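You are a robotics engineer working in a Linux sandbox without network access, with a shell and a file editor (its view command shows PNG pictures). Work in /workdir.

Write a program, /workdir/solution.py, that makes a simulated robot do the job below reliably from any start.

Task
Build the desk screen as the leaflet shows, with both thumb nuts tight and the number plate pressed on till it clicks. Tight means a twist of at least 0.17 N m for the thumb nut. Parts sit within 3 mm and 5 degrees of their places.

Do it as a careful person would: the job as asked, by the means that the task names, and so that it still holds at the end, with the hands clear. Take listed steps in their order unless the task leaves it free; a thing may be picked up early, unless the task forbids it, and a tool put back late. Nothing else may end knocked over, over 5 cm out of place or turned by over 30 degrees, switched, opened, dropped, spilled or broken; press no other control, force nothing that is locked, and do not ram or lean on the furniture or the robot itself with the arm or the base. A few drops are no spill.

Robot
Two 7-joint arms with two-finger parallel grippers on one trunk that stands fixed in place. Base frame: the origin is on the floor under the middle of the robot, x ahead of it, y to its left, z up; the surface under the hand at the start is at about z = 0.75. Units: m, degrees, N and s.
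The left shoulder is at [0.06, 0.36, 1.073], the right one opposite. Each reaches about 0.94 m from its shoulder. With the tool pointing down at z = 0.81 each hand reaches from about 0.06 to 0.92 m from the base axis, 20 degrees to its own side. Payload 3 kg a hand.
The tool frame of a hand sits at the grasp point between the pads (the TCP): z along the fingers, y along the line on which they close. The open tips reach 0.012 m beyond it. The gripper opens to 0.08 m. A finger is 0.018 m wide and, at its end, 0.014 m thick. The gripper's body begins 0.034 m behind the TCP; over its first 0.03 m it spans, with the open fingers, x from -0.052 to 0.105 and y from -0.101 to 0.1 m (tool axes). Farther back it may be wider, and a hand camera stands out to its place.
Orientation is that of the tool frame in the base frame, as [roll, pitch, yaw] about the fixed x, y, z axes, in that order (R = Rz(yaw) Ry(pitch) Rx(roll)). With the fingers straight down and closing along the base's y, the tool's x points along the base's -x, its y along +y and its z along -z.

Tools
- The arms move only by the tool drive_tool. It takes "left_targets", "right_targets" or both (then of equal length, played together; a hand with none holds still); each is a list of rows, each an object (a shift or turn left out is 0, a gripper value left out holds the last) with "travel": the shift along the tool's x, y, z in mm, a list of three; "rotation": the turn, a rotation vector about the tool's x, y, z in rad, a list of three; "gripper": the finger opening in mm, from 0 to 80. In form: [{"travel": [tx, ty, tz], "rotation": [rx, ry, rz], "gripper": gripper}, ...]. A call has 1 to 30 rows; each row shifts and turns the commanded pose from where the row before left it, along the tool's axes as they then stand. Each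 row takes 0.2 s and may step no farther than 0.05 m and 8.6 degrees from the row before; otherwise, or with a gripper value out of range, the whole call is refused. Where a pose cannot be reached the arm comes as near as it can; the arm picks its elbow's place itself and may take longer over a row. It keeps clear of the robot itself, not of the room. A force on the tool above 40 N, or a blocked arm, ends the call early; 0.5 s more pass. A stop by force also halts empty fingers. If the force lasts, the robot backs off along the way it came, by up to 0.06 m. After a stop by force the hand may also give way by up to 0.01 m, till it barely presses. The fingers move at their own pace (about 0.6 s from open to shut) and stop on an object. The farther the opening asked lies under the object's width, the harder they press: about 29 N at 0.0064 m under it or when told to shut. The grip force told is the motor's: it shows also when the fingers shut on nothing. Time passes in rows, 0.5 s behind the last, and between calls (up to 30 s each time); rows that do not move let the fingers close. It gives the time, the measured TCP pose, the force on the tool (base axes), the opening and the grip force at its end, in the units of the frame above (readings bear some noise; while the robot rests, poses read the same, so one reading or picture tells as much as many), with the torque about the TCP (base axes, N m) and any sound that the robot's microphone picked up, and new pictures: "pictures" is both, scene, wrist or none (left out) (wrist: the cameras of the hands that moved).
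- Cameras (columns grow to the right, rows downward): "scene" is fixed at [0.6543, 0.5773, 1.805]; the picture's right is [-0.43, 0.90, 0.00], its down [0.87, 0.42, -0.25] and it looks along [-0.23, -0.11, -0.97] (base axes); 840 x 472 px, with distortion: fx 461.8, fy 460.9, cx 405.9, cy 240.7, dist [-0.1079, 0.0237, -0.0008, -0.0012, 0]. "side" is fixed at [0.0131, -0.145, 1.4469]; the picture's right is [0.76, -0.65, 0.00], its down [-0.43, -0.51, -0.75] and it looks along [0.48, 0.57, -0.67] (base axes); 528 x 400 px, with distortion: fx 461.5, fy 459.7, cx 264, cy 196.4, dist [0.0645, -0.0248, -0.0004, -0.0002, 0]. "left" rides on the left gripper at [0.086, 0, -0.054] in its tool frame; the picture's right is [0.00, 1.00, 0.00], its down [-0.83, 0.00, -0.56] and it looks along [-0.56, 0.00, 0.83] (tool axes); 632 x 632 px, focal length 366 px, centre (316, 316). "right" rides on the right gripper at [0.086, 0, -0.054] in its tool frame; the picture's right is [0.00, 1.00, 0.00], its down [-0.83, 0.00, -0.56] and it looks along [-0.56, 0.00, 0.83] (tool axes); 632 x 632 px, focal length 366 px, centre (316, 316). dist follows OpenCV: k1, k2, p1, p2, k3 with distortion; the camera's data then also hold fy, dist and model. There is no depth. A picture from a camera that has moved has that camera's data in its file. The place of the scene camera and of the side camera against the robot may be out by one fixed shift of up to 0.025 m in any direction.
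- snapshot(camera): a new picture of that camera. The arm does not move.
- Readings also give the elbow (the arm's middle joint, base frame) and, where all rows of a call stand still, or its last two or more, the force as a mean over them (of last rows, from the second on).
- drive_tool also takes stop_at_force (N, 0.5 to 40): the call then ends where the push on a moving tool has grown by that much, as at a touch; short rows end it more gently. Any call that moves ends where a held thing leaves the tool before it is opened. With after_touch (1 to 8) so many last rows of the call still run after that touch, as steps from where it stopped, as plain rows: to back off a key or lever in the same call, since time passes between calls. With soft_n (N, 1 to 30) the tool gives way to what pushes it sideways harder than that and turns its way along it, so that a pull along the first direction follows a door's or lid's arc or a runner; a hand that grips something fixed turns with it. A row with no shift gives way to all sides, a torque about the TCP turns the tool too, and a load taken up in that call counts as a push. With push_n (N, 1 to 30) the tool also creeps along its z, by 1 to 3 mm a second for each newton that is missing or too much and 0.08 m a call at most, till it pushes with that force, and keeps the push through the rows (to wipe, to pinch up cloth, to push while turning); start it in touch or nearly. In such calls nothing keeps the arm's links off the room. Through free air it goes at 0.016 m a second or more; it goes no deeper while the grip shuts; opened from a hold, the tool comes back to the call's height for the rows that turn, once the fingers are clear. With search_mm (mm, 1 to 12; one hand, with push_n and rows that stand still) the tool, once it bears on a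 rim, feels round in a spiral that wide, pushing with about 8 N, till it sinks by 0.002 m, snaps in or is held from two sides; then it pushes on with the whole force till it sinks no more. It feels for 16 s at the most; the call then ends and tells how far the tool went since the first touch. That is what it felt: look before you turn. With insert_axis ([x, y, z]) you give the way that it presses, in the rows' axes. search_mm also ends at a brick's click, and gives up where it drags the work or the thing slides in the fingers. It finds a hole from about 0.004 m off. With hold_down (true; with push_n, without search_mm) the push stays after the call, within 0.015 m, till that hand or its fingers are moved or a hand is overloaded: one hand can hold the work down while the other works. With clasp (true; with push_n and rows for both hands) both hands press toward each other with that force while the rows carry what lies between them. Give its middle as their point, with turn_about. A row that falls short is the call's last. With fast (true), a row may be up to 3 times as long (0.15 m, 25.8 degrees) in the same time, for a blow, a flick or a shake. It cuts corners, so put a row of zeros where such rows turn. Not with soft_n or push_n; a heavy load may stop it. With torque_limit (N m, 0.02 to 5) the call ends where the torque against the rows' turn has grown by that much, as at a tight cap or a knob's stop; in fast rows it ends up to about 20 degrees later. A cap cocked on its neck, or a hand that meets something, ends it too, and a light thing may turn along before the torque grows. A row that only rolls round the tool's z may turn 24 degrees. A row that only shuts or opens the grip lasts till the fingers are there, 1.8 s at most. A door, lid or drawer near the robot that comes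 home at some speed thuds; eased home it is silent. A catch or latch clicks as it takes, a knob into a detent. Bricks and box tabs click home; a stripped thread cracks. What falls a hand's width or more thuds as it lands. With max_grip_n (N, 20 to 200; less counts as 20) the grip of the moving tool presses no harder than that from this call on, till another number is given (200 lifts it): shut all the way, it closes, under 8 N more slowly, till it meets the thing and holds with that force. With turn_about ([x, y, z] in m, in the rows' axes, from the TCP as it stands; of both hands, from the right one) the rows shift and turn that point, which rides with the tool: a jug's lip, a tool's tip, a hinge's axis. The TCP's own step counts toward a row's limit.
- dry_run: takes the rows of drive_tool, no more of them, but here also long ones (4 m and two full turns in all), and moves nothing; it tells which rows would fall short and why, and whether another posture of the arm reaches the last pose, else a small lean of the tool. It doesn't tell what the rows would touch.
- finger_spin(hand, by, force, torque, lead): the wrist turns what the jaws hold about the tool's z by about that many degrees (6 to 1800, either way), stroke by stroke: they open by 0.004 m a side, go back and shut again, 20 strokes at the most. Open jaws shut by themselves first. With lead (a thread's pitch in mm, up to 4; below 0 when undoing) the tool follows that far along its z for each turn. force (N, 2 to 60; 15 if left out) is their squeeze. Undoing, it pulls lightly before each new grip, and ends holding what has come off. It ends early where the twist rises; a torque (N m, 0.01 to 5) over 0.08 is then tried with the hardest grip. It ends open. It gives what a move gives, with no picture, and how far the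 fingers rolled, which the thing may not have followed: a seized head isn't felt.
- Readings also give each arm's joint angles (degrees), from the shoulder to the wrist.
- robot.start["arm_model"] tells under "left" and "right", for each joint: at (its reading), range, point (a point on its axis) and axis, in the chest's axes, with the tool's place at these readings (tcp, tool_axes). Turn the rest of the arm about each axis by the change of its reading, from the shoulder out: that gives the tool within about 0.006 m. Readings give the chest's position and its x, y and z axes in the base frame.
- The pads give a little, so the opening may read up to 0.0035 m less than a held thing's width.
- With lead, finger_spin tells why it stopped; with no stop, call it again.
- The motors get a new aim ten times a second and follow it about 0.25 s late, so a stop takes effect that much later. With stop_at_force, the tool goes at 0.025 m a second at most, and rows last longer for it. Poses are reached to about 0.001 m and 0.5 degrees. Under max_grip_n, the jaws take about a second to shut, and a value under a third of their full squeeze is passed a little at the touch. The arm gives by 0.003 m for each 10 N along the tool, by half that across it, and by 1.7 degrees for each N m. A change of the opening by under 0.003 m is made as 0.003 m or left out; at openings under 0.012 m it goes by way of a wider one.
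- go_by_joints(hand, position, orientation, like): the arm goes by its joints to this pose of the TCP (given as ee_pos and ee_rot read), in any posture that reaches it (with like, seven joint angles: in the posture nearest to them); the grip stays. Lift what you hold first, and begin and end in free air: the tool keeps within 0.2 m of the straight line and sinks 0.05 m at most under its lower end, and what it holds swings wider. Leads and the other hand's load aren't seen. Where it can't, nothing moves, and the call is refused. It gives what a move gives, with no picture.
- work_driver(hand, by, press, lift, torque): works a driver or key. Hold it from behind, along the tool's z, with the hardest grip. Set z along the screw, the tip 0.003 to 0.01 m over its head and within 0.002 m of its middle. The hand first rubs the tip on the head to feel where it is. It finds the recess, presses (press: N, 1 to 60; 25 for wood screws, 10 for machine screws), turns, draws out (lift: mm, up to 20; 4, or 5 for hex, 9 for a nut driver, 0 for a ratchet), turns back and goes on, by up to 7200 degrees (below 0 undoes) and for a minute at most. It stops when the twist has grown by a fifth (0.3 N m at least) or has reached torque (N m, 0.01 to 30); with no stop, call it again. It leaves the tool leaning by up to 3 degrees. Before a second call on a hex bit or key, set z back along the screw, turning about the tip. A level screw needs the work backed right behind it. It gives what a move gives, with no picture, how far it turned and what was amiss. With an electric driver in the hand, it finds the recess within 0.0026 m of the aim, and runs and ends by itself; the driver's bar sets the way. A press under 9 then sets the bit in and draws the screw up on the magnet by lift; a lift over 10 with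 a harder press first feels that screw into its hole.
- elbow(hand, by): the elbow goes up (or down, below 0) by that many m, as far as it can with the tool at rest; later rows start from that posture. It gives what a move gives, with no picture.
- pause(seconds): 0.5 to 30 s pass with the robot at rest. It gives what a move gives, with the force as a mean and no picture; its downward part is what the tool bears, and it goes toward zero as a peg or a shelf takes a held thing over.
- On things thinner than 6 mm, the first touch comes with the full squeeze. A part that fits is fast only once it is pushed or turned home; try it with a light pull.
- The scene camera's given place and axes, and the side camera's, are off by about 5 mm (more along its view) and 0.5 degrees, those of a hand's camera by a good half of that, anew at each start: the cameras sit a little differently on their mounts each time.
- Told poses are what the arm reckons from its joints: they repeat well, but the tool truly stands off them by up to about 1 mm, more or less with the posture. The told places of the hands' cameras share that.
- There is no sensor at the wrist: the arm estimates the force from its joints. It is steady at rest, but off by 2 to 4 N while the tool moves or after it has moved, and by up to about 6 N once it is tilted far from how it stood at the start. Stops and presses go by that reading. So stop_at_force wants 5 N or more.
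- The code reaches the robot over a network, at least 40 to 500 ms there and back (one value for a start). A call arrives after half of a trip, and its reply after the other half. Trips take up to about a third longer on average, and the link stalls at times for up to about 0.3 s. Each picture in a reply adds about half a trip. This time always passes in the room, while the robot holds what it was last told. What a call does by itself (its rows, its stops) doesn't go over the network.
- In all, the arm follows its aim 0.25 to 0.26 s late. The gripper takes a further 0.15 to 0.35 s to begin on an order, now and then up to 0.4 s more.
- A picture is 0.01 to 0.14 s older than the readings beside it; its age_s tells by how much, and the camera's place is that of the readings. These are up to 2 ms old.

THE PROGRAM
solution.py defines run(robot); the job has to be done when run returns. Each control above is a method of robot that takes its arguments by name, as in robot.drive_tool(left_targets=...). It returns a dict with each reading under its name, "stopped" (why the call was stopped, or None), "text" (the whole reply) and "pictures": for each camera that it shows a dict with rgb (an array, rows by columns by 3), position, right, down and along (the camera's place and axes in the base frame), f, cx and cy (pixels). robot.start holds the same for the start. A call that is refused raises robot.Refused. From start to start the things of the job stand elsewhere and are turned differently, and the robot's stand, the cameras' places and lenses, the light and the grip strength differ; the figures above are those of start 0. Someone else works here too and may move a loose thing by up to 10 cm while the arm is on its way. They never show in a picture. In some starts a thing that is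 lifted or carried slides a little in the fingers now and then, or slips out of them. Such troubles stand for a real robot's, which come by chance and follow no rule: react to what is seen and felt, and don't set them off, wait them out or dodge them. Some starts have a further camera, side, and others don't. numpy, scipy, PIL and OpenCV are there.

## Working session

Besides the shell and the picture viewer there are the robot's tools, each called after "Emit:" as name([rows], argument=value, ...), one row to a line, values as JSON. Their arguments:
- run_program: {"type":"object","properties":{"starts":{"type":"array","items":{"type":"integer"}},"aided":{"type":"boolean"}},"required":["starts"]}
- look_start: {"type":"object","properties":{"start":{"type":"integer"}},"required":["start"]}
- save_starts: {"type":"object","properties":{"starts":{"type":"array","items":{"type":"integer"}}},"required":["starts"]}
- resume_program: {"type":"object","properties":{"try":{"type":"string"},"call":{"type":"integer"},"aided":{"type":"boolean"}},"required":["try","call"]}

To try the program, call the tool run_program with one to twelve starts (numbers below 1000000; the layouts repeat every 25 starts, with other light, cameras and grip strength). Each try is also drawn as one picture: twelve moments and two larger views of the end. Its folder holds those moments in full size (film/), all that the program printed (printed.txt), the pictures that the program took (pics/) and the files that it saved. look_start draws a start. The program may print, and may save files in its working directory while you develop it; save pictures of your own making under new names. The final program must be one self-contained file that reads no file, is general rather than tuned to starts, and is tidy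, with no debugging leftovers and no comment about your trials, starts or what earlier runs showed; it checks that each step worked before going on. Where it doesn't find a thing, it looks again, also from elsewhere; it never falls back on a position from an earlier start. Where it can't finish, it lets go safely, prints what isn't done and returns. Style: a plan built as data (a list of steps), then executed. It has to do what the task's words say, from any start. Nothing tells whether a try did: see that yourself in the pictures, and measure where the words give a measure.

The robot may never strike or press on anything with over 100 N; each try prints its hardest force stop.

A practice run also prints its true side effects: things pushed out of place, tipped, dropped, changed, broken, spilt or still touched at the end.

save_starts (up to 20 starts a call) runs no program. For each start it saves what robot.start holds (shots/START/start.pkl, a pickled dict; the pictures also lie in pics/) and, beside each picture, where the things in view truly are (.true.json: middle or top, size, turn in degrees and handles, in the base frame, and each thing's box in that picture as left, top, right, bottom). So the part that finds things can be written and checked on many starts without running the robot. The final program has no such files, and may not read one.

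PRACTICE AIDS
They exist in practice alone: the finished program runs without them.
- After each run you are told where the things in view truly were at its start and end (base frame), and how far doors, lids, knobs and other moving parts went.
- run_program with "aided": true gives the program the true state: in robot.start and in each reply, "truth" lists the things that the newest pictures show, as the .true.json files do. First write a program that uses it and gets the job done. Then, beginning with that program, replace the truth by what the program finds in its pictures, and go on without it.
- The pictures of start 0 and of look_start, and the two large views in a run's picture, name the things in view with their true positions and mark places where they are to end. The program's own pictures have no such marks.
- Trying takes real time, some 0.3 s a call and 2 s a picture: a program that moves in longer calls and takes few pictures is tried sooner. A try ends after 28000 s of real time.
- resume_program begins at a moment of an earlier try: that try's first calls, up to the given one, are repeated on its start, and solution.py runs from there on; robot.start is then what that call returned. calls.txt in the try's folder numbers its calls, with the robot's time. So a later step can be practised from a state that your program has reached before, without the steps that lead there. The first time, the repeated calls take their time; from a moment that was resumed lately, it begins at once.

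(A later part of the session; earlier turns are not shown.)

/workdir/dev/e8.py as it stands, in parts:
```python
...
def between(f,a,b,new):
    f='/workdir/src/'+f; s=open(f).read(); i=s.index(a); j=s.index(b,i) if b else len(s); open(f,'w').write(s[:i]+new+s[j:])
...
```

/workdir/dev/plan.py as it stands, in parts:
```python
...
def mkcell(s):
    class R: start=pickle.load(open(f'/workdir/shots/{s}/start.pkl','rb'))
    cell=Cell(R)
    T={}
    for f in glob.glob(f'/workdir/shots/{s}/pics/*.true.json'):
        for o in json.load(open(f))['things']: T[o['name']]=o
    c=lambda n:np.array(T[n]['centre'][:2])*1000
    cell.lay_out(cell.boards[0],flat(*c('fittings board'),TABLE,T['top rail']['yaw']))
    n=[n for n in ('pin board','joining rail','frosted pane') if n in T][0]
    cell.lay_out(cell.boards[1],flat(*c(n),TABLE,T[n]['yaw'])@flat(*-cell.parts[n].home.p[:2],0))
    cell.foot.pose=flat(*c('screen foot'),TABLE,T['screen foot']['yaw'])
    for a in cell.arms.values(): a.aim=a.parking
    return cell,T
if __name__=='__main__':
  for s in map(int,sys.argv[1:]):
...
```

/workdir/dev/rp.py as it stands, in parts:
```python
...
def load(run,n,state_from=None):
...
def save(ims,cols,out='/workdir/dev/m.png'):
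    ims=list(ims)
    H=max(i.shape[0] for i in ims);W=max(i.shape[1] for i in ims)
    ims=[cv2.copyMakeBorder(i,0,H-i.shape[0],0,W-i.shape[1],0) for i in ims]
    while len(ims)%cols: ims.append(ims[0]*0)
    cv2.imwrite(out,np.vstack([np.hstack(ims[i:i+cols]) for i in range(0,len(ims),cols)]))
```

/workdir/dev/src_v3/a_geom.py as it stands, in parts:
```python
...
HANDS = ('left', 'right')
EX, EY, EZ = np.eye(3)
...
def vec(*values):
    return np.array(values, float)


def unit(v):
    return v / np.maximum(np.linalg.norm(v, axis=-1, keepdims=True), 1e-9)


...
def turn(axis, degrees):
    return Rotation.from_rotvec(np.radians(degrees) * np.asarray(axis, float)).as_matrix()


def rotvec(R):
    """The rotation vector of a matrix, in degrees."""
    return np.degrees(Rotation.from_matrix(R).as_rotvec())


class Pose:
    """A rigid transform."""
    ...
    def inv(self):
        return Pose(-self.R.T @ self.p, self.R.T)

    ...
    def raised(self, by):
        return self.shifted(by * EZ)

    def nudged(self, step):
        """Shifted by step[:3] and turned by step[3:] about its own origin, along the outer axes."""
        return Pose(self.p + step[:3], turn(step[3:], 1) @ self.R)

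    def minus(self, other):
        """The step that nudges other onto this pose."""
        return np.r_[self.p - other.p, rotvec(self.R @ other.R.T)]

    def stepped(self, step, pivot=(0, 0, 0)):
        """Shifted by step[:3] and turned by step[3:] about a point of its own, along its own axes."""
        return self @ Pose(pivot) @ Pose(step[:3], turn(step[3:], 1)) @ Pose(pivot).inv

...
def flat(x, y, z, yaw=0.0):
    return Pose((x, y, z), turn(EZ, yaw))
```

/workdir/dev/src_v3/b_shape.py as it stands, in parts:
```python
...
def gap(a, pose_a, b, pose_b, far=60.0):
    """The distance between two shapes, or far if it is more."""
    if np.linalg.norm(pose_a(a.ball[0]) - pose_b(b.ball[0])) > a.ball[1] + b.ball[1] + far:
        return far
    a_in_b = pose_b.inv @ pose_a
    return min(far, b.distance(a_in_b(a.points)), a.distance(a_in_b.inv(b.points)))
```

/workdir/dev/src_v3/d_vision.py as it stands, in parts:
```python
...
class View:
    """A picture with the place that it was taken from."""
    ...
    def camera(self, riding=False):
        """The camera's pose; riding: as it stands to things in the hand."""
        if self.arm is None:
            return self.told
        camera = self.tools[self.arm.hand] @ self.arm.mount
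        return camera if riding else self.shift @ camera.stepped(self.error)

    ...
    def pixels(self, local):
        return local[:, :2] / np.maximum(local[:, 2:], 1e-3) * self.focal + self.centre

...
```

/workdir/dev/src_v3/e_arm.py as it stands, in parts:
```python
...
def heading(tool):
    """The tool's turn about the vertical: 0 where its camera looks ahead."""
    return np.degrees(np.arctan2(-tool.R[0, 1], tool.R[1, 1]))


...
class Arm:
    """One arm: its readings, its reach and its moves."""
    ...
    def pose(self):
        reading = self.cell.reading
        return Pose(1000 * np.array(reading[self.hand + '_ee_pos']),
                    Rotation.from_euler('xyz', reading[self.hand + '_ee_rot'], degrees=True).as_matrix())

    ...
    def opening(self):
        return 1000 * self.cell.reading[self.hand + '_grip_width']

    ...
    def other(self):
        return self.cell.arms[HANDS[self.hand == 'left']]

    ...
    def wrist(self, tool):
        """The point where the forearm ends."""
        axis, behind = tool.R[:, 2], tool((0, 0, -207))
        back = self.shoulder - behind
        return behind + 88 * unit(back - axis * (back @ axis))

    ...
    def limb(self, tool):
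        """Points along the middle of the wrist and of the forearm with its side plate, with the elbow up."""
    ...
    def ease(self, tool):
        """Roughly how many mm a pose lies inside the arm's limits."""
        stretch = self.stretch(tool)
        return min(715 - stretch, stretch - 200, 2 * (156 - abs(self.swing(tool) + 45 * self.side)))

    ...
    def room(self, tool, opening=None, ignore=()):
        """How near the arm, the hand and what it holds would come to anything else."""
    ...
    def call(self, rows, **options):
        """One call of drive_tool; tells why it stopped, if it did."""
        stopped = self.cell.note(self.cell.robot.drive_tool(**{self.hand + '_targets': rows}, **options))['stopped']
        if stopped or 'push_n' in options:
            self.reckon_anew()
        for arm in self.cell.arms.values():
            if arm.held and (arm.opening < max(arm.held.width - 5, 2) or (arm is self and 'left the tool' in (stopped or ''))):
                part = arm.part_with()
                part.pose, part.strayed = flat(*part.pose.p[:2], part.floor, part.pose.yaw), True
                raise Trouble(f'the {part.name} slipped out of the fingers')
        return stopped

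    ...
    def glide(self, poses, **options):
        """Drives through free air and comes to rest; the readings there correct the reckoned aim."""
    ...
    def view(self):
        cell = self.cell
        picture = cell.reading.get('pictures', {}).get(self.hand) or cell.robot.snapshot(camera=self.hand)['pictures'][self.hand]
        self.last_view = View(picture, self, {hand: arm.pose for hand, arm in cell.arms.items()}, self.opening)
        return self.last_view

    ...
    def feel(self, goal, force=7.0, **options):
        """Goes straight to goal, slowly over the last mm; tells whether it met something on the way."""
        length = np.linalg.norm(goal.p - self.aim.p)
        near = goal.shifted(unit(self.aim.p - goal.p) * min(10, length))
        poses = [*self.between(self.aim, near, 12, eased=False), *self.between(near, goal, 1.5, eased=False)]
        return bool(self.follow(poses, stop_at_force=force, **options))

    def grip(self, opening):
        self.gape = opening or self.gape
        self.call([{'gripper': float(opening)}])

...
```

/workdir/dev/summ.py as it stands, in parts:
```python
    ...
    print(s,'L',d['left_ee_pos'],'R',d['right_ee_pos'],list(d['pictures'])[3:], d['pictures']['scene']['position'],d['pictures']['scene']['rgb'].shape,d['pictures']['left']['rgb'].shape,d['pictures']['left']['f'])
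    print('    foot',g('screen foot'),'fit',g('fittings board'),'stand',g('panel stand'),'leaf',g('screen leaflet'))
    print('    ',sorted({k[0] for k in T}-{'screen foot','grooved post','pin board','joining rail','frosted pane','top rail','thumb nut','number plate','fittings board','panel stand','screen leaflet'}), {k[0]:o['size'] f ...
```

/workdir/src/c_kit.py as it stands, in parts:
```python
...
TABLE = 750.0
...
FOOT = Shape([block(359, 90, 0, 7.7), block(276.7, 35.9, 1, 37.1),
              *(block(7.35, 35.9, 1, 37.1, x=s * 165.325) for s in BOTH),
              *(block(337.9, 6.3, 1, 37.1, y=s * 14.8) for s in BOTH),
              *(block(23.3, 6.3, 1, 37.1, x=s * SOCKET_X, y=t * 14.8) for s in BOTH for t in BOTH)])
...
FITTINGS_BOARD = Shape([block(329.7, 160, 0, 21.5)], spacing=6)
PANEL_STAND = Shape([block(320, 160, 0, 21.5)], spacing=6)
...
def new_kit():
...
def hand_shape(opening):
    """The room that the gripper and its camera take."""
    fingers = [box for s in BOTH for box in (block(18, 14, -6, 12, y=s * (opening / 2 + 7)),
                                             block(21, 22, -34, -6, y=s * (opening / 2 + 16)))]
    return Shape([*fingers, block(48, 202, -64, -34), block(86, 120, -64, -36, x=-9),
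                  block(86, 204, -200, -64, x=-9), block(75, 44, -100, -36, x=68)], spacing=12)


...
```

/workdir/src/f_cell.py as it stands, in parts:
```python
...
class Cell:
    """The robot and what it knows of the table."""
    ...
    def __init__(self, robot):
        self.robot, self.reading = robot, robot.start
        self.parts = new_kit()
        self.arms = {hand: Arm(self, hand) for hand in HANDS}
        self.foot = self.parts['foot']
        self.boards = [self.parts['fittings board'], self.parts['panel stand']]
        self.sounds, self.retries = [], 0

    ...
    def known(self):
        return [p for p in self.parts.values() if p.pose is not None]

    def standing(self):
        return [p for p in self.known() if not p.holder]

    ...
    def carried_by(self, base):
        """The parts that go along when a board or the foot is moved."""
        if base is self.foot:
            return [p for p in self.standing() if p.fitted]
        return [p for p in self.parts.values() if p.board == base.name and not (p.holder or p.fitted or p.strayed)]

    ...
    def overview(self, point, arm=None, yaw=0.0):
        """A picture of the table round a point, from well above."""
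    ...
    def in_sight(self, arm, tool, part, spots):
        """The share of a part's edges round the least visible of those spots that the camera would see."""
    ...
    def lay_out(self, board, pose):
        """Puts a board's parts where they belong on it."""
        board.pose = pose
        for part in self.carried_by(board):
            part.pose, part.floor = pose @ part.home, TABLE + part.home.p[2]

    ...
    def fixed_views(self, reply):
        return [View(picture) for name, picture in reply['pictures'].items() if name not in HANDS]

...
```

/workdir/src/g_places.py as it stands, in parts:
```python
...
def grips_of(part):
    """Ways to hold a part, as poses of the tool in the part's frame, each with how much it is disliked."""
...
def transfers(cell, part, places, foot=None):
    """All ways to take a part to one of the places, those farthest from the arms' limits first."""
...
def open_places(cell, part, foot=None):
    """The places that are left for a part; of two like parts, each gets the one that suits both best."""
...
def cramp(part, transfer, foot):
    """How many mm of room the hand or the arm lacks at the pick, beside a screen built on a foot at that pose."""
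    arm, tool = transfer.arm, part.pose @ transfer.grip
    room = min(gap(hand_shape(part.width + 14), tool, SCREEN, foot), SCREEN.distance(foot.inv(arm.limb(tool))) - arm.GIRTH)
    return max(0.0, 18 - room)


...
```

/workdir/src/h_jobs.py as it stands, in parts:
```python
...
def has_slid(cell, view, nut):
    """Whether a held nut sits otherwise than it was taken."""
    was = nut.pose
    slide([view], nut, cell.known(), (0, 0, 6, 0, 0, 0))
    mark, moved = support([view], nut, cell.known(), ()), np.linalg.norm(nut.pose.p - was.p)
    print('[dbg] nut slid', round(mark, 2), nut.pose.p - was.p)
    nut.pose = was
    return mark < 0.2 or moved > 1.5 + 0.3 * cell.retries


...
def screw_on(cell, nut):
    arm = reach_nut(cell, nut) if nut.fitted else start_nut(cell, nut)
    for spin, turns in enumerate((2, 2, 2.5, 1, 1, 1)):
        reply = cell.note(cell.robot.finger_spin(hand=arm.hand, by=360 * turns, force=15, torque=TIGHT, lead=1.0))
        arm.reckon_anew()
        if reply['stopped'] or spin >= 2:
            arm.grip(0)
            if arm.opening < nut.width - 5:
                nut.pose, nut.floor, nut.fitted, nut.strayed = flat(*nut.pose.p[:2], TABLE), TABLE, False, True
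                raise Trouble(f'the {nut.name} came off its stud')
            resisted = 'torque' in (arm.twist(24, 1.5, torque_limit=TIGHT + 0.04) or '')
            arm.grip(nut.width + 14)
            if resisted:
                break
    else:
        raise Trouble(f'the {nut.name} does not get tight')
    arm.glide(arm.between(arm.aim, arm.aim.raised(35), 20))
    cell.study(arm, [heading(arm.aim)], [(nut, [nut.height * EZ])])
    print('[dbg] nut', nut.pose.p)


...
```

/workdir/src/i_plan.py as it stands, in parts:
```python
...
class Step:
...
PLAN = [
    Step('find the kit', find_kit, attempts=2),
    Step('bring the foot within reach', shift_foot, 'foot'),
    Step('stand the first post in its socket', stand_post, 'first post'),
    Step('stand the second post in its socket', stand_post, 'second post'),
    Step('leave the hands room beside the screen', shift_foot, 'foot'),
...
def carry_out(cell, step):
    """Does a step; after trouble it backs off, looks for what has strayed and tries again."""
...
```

```bash
cd /workdir && grep -h "dbg\] nut" runs/02[35]_start*/log.txt | tr '\n' ' ' | sed 's/\[dbg\] nut slid/\n slid/g; s/\[dbg\]//g' | sed -E 's/([0-9]\.[0-9]{2})[0-9]+/\1/g; s/ +/ /g; s/nut \[.*//' | cut -c1-150; ls -t *.png dev/*.png | head; ls runs/003_start0 runs/004_start0 | head -40
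```

```text
 slid 0.5 [0. 0. 0.43] nut height 6.44 nut sank 0.80 
 slid 0.42 [0. 0. 0.] nut height 6.26 nut sank 0.5 
 slid 0.39 [0. 0. 0.] nut height 6.20 nut sank 0.5 
 slid 0.55 [0. 0. 0.] nut height 6.03 nut sank 0.5 
 slid 0.6 [ 0. 0. -0.43] nut height 6.46 nut sank 1.10 
 slid 0.58 [0. 0. 0.] nut height 6.59 nut sank 0.69 
 slid 0.38 [0. 0. 0.] nut height 6.39 nut sank 0.70 
 slid 0.5 [0. 0. 0.43] nut height 6.49 nut sank 0.69 
 slid 0.49 [ 0. 0. -0.43] nut height 6.13 nut sank 0.79 
 slid 0.42 [ 0. 0. -0.43] nut height 6.20 nut sank 1.09 
 slid 0.51 [0. 0. 0.86] nut height 6.66 nut sank 0.5 
 slid 0.41 [0. 0. 0.43] nut height 6.41 nut sank 0.69 
 slid 0.57 [0. 0. 0.43] nut height 6.01 nut sank 0.5 
 slid 0.61 [0. 0. 0.] nut height 6.16 nut sank 1.10 
 slid 0.41 [0. 0. 0.] nut height 6.66 nut sank 0.80 
 slid 0.42 [0. 0. 0.] nut height 6.33 nut sank 1.0 
 slid 0.44 [0. 0. 3.] 
 slid 0.42 [0. 0. 0.] nut height 7.12 nut sank 0.89 
 slid 0.4 [0. 0. 0.] nut height 7.36 nut sank 0.70 
 slid 0.52 [0. 0. 0.43] nut height 6.20 nut sank 0.79 
 slid 0.5 [0. 0. 0.43] nut height 6.07 nut sank 0.79 
 slid 0.55 [0. 0. 0.] nut height 6.30 nut sank 0.89 
 slid 0.38 [0. 0. 0.] nut height 6.33 nut sank 0.80 
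 slid 0.52 [0. 0. 0.] nut height 6.25 nut sank 0.79 
 slid 0.55 [0. 0. 0.] nut height 6.16 nut sank 0.39 
 slid 0.42 [0. 0. 0.43] nut height 6.44 nut sank 0.60 
 slid 0.57 [0. 0. 2.14] 
 slid 0.53 [0. 0. 0.] nut height 6.57 nut sank 0.59 
 slid 0.55 [ 0. 0. -0.43] nut height 5.74 nut sank 0.80 
 slid 0.44 [0. 0. 0.43] nut height 6.13 nut sank 0.59 
 slid 0.38 [ 0. 0. -0.43] nut height 6.50 nut sank 1.0 
 slid 0.34 [0. 0. 0.] nut height 6.33 nut sank 0.89 
dev/m.png
dev/m2.png
dev/m3.png
runs/003_start0:
calls.txt
film
film.png
fit0.pkl
fit0.png
fit1.pkl
fit1.png
foot0.pkl
foot0.png
foot1.pkl
foot1.png
foot2.pkl
foot2.png
leaf0.pkl
leaf0.png
leaf1.pkl
leaf1.png
leaf2.pkl
leaf2.png
leaf3.pkl
leaf3.png
leaf4.pkl
leaf4.png
pics
post0.pkl
post0.png
post1.pkl
post1.png
printed.txt
scene1.pkl
scene1.png
solution.py
stand0.pkl
stand0.png
stand1.pkl
stand1.png
stand2.pkl
stand2.png
ls: cannot access '*.png': No such file or directory
```

```bash
cd /workdir && python3 -c "
import cv2,numpy as np
ims=[cv2.imread(f'runs/003_start0/leaf{i}.png') for i in range(5)]
ims.append(cv2.imread('runs/003_start0/foot0.png'))
cv2.imwrite('dev/m.png',np.vstack([np.hstack(ims[:3]),np.hstack(ims[3:])]))"
```

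```text
(no output)
```

View /workdir/dev/m.png

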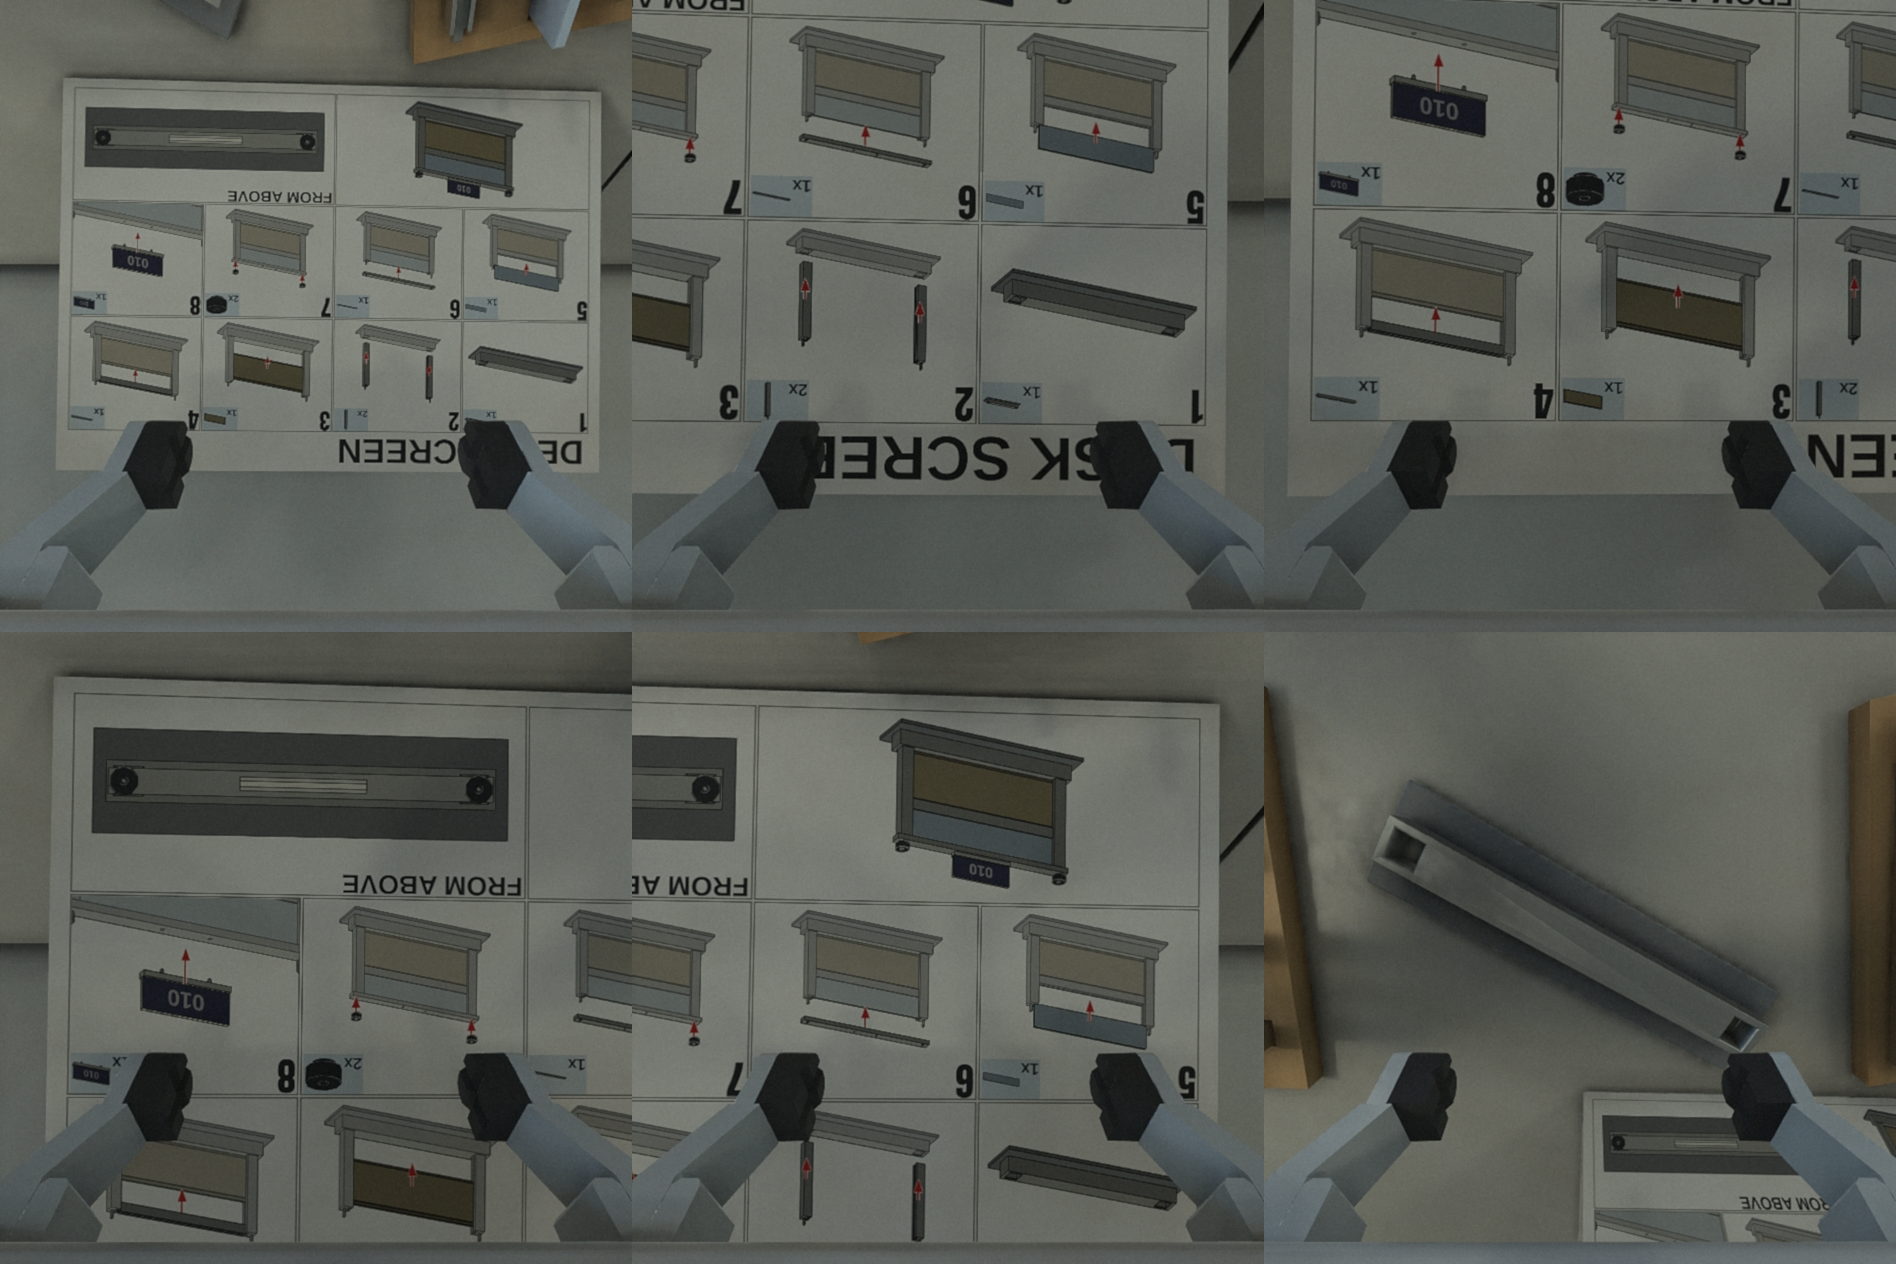

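```bash
cd /workdir && cat > dev/t7.py <<'EOF'
from rp import *
import json
ims=[]
for s in range(25):
    st=pickle.load(open(f'/workdir/shots/{s}/start.pkl','rb'))
    T={}
    for f in glob.glob(f'/workdir/shots/{s}/pics/*.true.json'):
        for o in json.load(open(f))['things']: T[o['name']]=o
    pb=np.array(T['pin board' if 'pin board' in T else 'joining rail']['centre'])*1000
    best=None
    for cam in ('scene','side'):
        if cam not in st['pictures']: continue
        v=View(st['pictures'][cam])
        if 'screen leaflet' in T: c=np.array(T['screen leaflet']['centre'])*1000
        else: c=np.array([pb[0]+310,pb[1]-130,883])
        R=turn(EY,-33)
        u,w=np.meshgrid(np.linspace(330,-330,330),np.linspace(250,-250,250))
        P=c+w.reshape(-1,1)*R[:,0]+u.reshape(-1,1)*R[:,1]
        loc=v.camera().inv(P); at=v.pixels(loc).reshape(250,330,2).astype(np.float32)
        im=cv2.remap(v.image,at,None,cv2.INTER_CUBIC)
        g=cv2.Laplacian(cv2.GaussianBlur(im.mean(2),(0,0),1.2),-1); sc=np.abs(g).mean()
        if best is None or sc>best[0]: best=sc,im
    im=np.clip(best[1]*1.4,0,255).astype(np.uint8)[:,:,::-1].copy(); cv2.putText(im,str(s),(4,16),0,0.5,(0,255,255),1); ims.append(im)
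save(ims,5)
EOF
cd dev && python3 t7.py
```

```text
(no output)
```

View /workdir/dev/m.png

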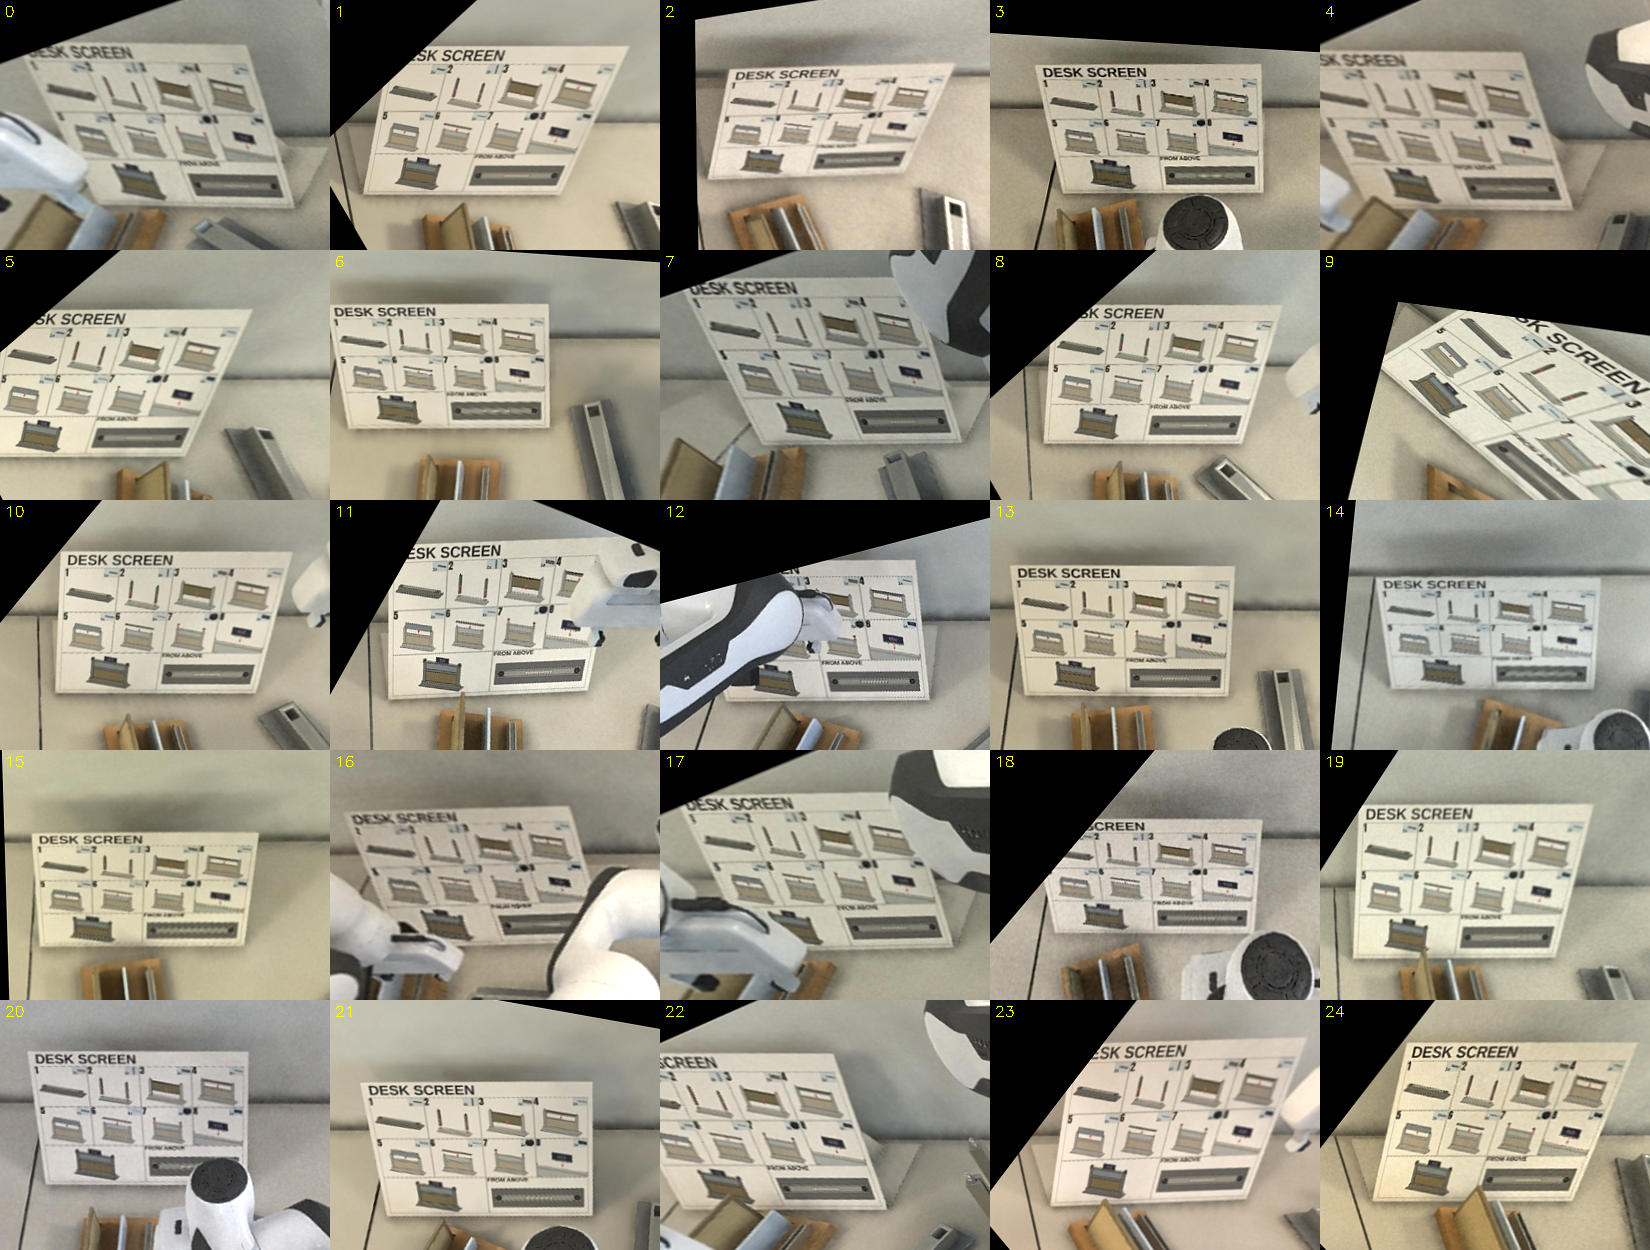

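```bash
cd /workdir && cat > dev/fake.py <<'EOF'
"""offline kinematic run of the whole plan on synthetic layouts: fake.py seed..."""
import sys,pickle,json,time,glob,os
for f in sorted(glob.glob('/workdir/src/*.py')): exec(open(f).read())
np.set_printoptions(precision=0,suppress=True,linewidth=200)
def truth(s):
    T={}
    for f in glob.glob(f'/workdir/shots/{s}/pics/*.true.json'):
        for o in json.load(open(f))['things']: T[o['name']]=o
    c=lambda n:np.array(T[n]['centre'][:2])*1000
    K=new_kit(); n=[n for n in ('pin board','joining rail','frosted pane') if n in T][0]
    return [flat(*c('fittings board'),TABLE,T['top rail']['yaw']),flat(*c(n),TABLE,T[n]['yaw'])@flat(*-K[n].home.p[:2],0),flat(*c('screen foot'),TABLE,T['screen foot']['yaw'])]
L=[truth(s) for s in range(25)]
def layout(seed):
    if seed<25: return seed,L[seed]
    r=np.random.default_rng(seed); i=int(r.integers(25)); side=L[i][1].p[1]>600
    same=[k for k in range(25) if k!=9 and (L[k][1].p[1]>600)==side] if i!=9 else [9]
    while True:
        ps=[L[r.choice(same)][k].nudged(vec(*r.normal(0,12,2),0,0,0,r.normal(0,4))) for k in range(3)]
        ps[2]=flat(*ps[2].p,r.uniform(-180,180) if r.random()<0.6 else ps[2].yaw)
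        if all(gap(FOOT,ps[2],s,p)>10 for s,p in zip((FITTINGS_BOARD,PANEL_STAND),ps)): return i,ps
class Fake:
    class Refused(Exception): pass
    def __init__(s,i):
        s.start=pickle.load(open(f'/workdir/shots/{i}/start.pkl','rb')); s.r=dict(s.start)
        s.pose={h:Pose(1000*np.array(s.r[h+'_ee_pos']),Rotation.from_euler('xyz',s.r[h+'_ee_rot'],degrees=True).as_matrix()) for h in HANDS}
        s.low={}; s.rows=0
    def worst(s,k,v):
        if v<s.low.get(k,(1e9,))[0]: s.low[k]=(v,s.step)
    def reply(s,**k):
        for h,p in s.pose.items():
            s.r[h+'_ee_pos']=p.p/1000; s.r[h+'_ee_rot']=Rotation.from_matrix(p.R).as_euler('xyz',degrees=True)
            a=s.cell.arms[h]; w=a.wrist(p); s.r[h+'_elbow']=(w+393*unit(a.limb(p)[17]-w))/1000
        return {**s.r,'stopped':None,**k}
    def drive_tool(s,**k):
        h=[h for h in HANDS if h+'_targets' in k][0]; a=s.cell.arms[h]; rows=k[h+'_targets']
        for n,row in enumerate(rows):
            st=np.r_[row.get('travel',[0,0,0]),np.degrees(row.get('rotation',[0,0,0]))]
            if np.linalg.norm(st[:3])>50 or (np.linalg.norm(st[3:])>8.6 and np.abs(st[:5]).max()>0): raise s.Refused(f'row {st}')
            s.pose[h]=s.pose[h].stepped(st); s.rows+=1
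            if 'gripper' in row:
                near=min(s.cell.known(),key=lambda p:1e9 if not p.width else 0 if p.holder is a else np.linalg.norm(p.pose((0,0,p.grasp))-s.pose[h].p))
                s.r[h+'_grip_width']=(row['gripper'] or near.width)/1000
            if 'push_n' not in k and 'torque_limit' not in k: s.worst('ease',a.ease(s.pose[h]))
            if n%3==0 and np.linalg.norm(st[:2])>4 and not (a.held and a.held.shape is FOOT): s.worst('room',a.room(s.pose[h],1000*s.r[h+'_grip_width']))
            if k.get('stop_at_force')==5 and s.pose[h].p[2]<TABLE+218+16+6: return s.reply(stopped='force')
        if k.get('push_n')==4: s.pose[h]=s.pose[h].raised(-0.7)
        if 'torque_limit' in k: return s.reply(stopped='torque')
        return s.reply(heard='click' if k.get('push_n',0)>20 else None)
    def snapshot(s,camera): return s.reply()
    def finger_spin(s,**k): return s.reply(stopped='twist')
def slide(*a,**k): pass
def refine(*a,**k): pass
def support(*a,**k): return 0.9
def locate(*a,**k): return 0.9
def _v(self):
    v=self.last_view=copy.copy(V0); v.arm,v.tools,v.opening=self,{h:a.pose for h,a in self.cell.arms.items()},self.opening
    return v
Arm.view=_v
def _search(self,part): self.overview(part.pose.p); part.strayed=False
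Cell.search=_search
_lo=Cell.lookout
def lookout(self,arm,part,spots):
    r=_lo(self,arm,part,spots)
    if r is None: NOTES.append('unwatched '+part.name)
    return r
Cell.lookout=lookout
_va=Cell.vantage
def vantage(self,arm,yaws,part,spots):
    r=_va(self,arm,yaws,part,spots); self.robot.worst('sight',100*self.in_sight(arm,r,part,spots)); return r
Cell.vantage=vantage
_fs=best_foot_shift
def best_foot_shift(cell):
    r=_fs(cell)
    if r: NOTES.append(f'shift{len(cell.carried_by(cell.foot))} {r.place.minus(cell.foot.pose)[[0,1,5]]}')
    return r
_print=print
def print(*a):
    if not str(a[0]).startswith('[dbg'): NOTES.append(' '.join(map(str,a)).split(': ',1)[-1])
def play(seed):
    global V0,NOTES
    NOTES=[]; t=time.time()
    i,ps=layout(seed); robot=Fake(i); cell=robot.cell=Cell(robot); robot.step='start'
    V0=View(robot.start['pictures']['left'])
    cell.lay_out(cell.boards[0],ps[0]); cell.lay_out(cell.boards[1],ps[1]); cell.foot.pose=ps[2]
    for a in cell.arms.values(): a.view(); a.glide(a.between(a.aim,a.aim.raised(max(0,TABLE+340-a.aim.p[2]))))
    robot.low={}; ok=True
    for n,step in enumerate(PLAN):
        if n==0: continue
        robot.step=f'{n}'
        if not carry_out(cell,Step(step.what,step.job,step.part,2)): ok=False; break
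    _print(seed,'OK  ' if ok else f'FAIL@{n}',f'L{i}',ps[2].p[:2],round(ps[2].yaw),' '.join(f'{k}{v:.0f}@{w}' for k,(v,w) in sorted(robot.low.items())),'|',' ; '.join(dict.fromkeys(NOTES)),f'{time.time()-t:.0f}s',flush=True)
    return cell
if __name__=='__main__':
    for seed in map(int,sys.argv[1:]): play(seed)
EOF
OMP_NUM_THREADS=1 timeout 500 python3 dev/fake.py 0 9 18 25 26
```

```text
0 OK   L0 [499. 481.] 60 ease4@9 room22@5 sight38@10 |  3s
9 OK   L9 [747. -42.] -32 ease4@9 room12@1 sight38@9 | shift0 [-45.   0. -18.] 8s
18 OK   L18 [528. -60.] -3 ease4@9 room23@2 sight34@4 | shift2 [ 0. 30. -0.] 7s
25 OK   L12 [559.  89.] -92 ease4@9 room22@5 sight38@10 | shift0 [ 0.  0. 18.] 6s
26 OK   L21 [617. 421.] 166 ease4@9 room21@1 sight38@10 | shift0 [0. 0. 6.] 3s
```

```bash
cd /workdir && (OMP_NUM_THREADS=1 timeout 560 python3 dev/fake.py $(seq 100 2 260) > /tmp/f0.txt 2>&1 & OMP_NUM_THREADS=1 timeout 560 python3 dev/fake.py $(seq 101 2 260) > /tmp/f1.txt 2>&1; wait); cat /tmp/f0.txt /tmp/f1.txt | wc -l; cat /tmp/f0.txt /tmp/f1.txt | grep -E "FAIL|unwatched|ease-|room-|room[0-9]@|sight[012]?[0-9]@|arm |Error" | cut -c1-260
```

```text
161
124 FAIL@2 L21 [439. 437.] 176 ease29@2 room25@2 sight66@2 | shift0 [-15. -30.  18.] ; the right arm finds no clear way 3s
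126 FAIL@2 L7 [476. 410.] -7 ease25@2 room24@1 sight72@1 | shift0 [-30. -15.  18.] ; the right arm finds no clear way 3s
150 FAIL@6 L13 [454. 435.] -82 ease23@5 room22@5 sight61@5 | neither hand can get at the joining rail 2s
158 FAIL@11 L10 [530. -78.] 3 ease4@10 room20@6 sight38@10 | neither hand can get at the number plate 66s
168 OK   L9 [762. -59.] 118 ease-2@2 room21@2 sight34@4 | shift2 [-30. -15.   6.] 14s
192 FAIL@3 L20 [464. 435.] 20 ease38@3 room27@2 sight72@1 | shift0 [  0. -15.   6.] ; the right arm finds no clear way 2s
224 FAIL@3 L20 [436. 437.] -35 ease82@1 room21@1 sight72@1 | shift0 [-15.   0. -60.] ; the right arm finds no clear way 5s
101 FAIL@3 L7 [451. 442.] 6 ease57@2 room21@1 sight72@1 | shift0 [-15. -30.  12.] ; the right arm finds no clear way 3s
173 FAIL@2 L20 [566. 300.] 176 ease68@2 room23@2 sight78@2 | the right arm finds no clear way 3s
189 OK   L9 [756. -54.] -36 ease-2@5 room19@6 sight0@5 | shift0 [-45.   0. -12.] ; shift2 [ 0.  0. -6.] 13s
229 FAIL@2 L13 [448. 430.] 32 ease20@2 room23@2 sight66@2 | the right arm finds no clear way 3s
```

```bash
cd /workdir && cat > dev/f1.py <<'EOF'
import sys
exec(open('/workdir/dev/fake.py').read().split("if __name__")[0])
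_r=Arm.route
def route(self,goal):
    try: return _r(self,goal)
    except Trouble:
        _print('  route',self.hand,self.held and self.held.name,'from',self.aim.p,round(heading(self.aim)),'ease',round(self.ease(self.aim)),'room',round(self.room(self.aim)),'to',goal.p,round(heading(goal)),'ease',round(self.ease(goal)),'room',[round(self.room(goal.raised(u))) for u in (0,50,100,200,250)],'w/o other',round(self.room(goal,ignore=[self.other])),'other',self.other.aim.p)
        raise
Arm.route=route
_b=best_transfer
def best_transfer(cell,part):
    t=_b(cell,part); _print('  transfer',part.name,t.arm.hand,round(t.ease),(cell.foot.pose@t.place).p,'alts',[(w.arm.hand[0],round(w.ease),round(w.merit)) for w in transfers(cell,part,[t.place])[:4]]); return t
for seed in map(int,sys.argv[1:]):
    c=play(seed); _print('  boards',[(b.pose.p[:2],round(b.pose.yaw)) for b in c.boards])
EOF
OMP_NUM_THREADS=1 python3 dev/f1.py 124 192 173 229 150 | cut -c1-250
```

```text
  transfer first post right 24 [279. 371. 762.] alts [('r', 24, 16), ('l', -46, -46), ('r', -39, -67), ('l', -46, -68)]
  route right first post from [614. 119. 985.] 81 ease 60 room 28 to [ 279.  371. 1000.] -166 ease 27 room [0, 0, 0, 0, 0] w/o other 27 other [ 345.  500. 1150.]
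  transfer first post right 24 [279. 371. 762.] alts [('r', 24, 16)]
  route right first post from [219. 356. 964.] -166 ease 63 room 28 to [ 279.  371. 1000.] -166 ease 27 room [0, 0, 0, 0, 0] w/o other 27 other [ 345.  500. 1150.]
124 FAIL@2 L21 [439. 437.] 176 ease29@2 room25@2 sight66@2 | shift0 [-15. -30.  18.] ; the right arm finds no clear way 4s
  boards [(array([577.,  79.]), -9), (array([493., 706.]), 4)]
  transfer first post left 45 [598. 487. 762.] alts [('l', 45, 28), ('l', 5, -1), ('r', -212, -212), ('r', -212, -255)]
  transfer second post right 13 [329. 353. 762.] alts [('r', 13, 13), ('l', -1, -1), ('r', 13, -10), ('l', -1, -32)]
  route right None from [ 561.   97. 1002.] 96 ease 87 room 57 to [348. 363. 864.] 26 ease 25 room [60, 24, 0, 0, 0] w/o other 60 other [ 345.  500. 1150.]
  transfer second post right 13 [329. 353. 762.] alts [('r', 13, 13), ('l', -1, -1), ('r', 13, -10), ('l', -1, -32)]
  route right None from [ 561.   97. 1002.] 96 ease 87 room 57 to [348. 363. 864.] 26 ease 25 room [60, 24, 0, 0, 0] w/o other 60 other [ 345.  500. 1150.]
192 FAIL@3 L20 [464. 435.] 20 ease38@3 room27@2 sight72@1 | shift0 [  0. -15.   6.] ; the right arm finds no clear way 2s
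  boards [(array([562.,  81.]), -5), (array([489., 736.]), 6)]
  transfer first post right 28 [416. 310. 762.] alts [('l', 45, 45), ('r', 28, 21), ('l', 23, 0), ('r', -15, -40)]
  route right None from [ 463.  176. 1002.] 107 ease 94 room 21 to [355. 315. 864.] 176 ease 67 room [45, 37, 15, 0, 0] w/o other 45 other [ 345.  500. 1150.]
  transfer first post right 28 [416. 310. 762.] alts [('l', 45, 45), ('r', 28, 21), ('l', 23, 0), ('r', -15, -40)]
  route right None from [ 463.  176. 1002.] 107 ease 94 room 21 to [355. 315. 864.] 176 ease 67 room [45, 37, 15, 0, 0] w/o other 45 other [ 345.  500. 1150.]
173 FAIL@2 L20 [566. 300.] 176 ease68@2 room23@2 sight78@2 | the right arm finds no clear way 3s
  boards [(array([468., 161.]), -10), (array([509., 758.]), 5)]
  transfer first post right 30 [321. 350. 762.] alts [('r', 30, 18), ('l', -8, -10), ('l', -8, -23), ('r', -11, -37)]
  route right first post from [609. 145. 985.] 69 ease 47 room 28 to [ 321.  350. 1000.] -148 ease 33 room [0, 0, 0, 0, 0] w/o other 27 other [ 345.  500. 1150.]
  transfer first post right 30 [321. 350. 762.] alts [('r', 30, 18)]
  route right first post from [270. 317. 964.] -148 ease 86 room 28 to [ 321.  350. 1000.] -148 ease 33 room [0, 0, 0, 0, 0] w/o other 27 other [ 345.  500. 1150.]
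229 FAIL@2 L13 [448. 430.] 32 ease20@2 room23@2 sight66@2 | the right arm finds no clear way 3s
  boards [(array([565., 113.]), -21), (array([448., 701.]), -4)]
  transfer first post left 45 [431. 583. 762.] alts [('l', 45, 38), ('l', -2, -8), ('r', -223, -223), ('r', -223, -277)]
  transfer second post left 45 [476. 287. 762.] alts [('l', 45, 29), ('r', 12, 12), ('l', 5, -1), ('r', -40, -80)]
  transfer pin board left 45 [454. 435. 788.] alts [('l', 45, 43), ('l', 45, 43), ('l', 45, 35), ('l', 45, 35)]
150 FAIL@6 L13 [454. 435.] -82 ease23@5 room22@5 sight61@5 | neither hand can get at the joining rail 2s
  boards [(array([480., 163.]), 3), (array([461., 774.]), 6)]
```

```bash
cd /workdir && cat > dev/f2.py <<'EOF'
import sys
exec(open('/workdir/dev/fake.py').read().split("if __name__")[0])
_b=best_transfer
def best_transfer(cell,part):
    try: return _b(cell,part)
    except Trouble:
        if cell.retries: raise
        for w in transfers(cell,part,open_places(cell,part)):
            if w.ease<-8 or cramp(part,w,cell.foot.pose)>16: continue
            hs=hand_shape(part.width+14)
            g=sorted((round(gap(hs,part.pose@w.grip,p.shape,p.pose),1),p.name) for p in cell.standing() if p is not part)[0]
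            _print('  ',w.arm.hand,w.grip.p,round(180-w.grip.tilt),'cramp',round(cramp(part,w,cell.foot.pose)),'pick',g,'put',round(w.arm.room(cell.foot.pose@w.place@w.grip,part.width+14,ignore=[part,w.arm.other]),1))
        raise
_f=best_foot_shift
def best_foot_shift(cell):
    hs=hand_shape(50)
    for g,_ in grips_of(cell.foot): _print('  foot grip',g.p,sorted((round(gap(hs,cell.foot.pose@g,p.shape,p.pose),1),p.name) for p in cell.standing() if p is not cell.foot)[:2])
    return _f(cell) if int(sys.argv[1])!=158 else None
c=play(int(sys.argv[1])); _print('  boards',[(b.pose.p[:2],round(b.pose.yaw)) for b in c.boards])
EOF
OMP_NUM_THREADS=1 python3 dev/f2.py 150 | grep -v "foot grip" | cut -c1-200| head -20;  OMP_NUM_THREADS=1 python3 dev/f2.py 158 | cut -c1-200 | head -20
```

```text
150 FAIL@6 L13 [454. 435.] -82 ease23@5 room22@5 sight61@5 | neither hand can get at the joining rail 2s
  boards [(array([480., 163.]), 3), (array([461., 774.]), 6)]
  foot grip [ 0.  0. 26.] [(np.float64(0.0), 'number plate'), (np.float64(12.8), 'fittings board')]
  foot grip [ 0.  0. 26.] [(np.float64(0.0), 'number plate'), (np.float64(12.8), 'fittings board')]
  foot grip [ 0.  0. 28.] [(np.float64(0.0), 'number plate'), (np.float64(12.8), 'fittings board')]
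  foot grip [ 0.  0. 28.] [(np.float64(0.0), 'number plate'), (np.float64(12.6), 'fittings board')]
  foot grip [ 0.  0. 29.] [(np.float64(0.0), 'first post'), (np.float64(0.0), 'number plate')]
  foot grip [ 0.  0. 29.] [(np.float64(0.0), 'number plate'), (np.float64(12.3), 'fittings board')]
  foot grip [ 0.  0. 26.] [(np.float64(0.0), 'number plate'), (np.float64(12.8), 'fittings board')]
  foot grip [ 0.  0. 26.] [(np.float64(0.0), 'number plate'), (np.float64(12.8), 'fittings board')]
  foot grip [ 0.  0. 28.] [(np.float64(0.0), 'number plate'), (np.float64(12.8), 'fittings board')]
  foot grip [ 0.  0. 28.] [(np.float64(0.0), 'number plate'), (np.float64(12.6), 'fittings board')]
  foot grip [ 0.  0. 29.] [(np.float64(0.0), 'number plate'), (np.float64(12.4), 'fittings board')]
  foot grip [ 0.  0. 29.] [(np.float64(0.0), 'number plate'), (np.float64(12.3), 'fittings board')]
158 FAIL@11 L10 [530. -78.] 3 ease4@10 room20@6 sight38@10 | neither hand can get at the number plate 3s
  boards [(array([ 630., -210.]), 5), (array([585., 388.]), 3)]
```

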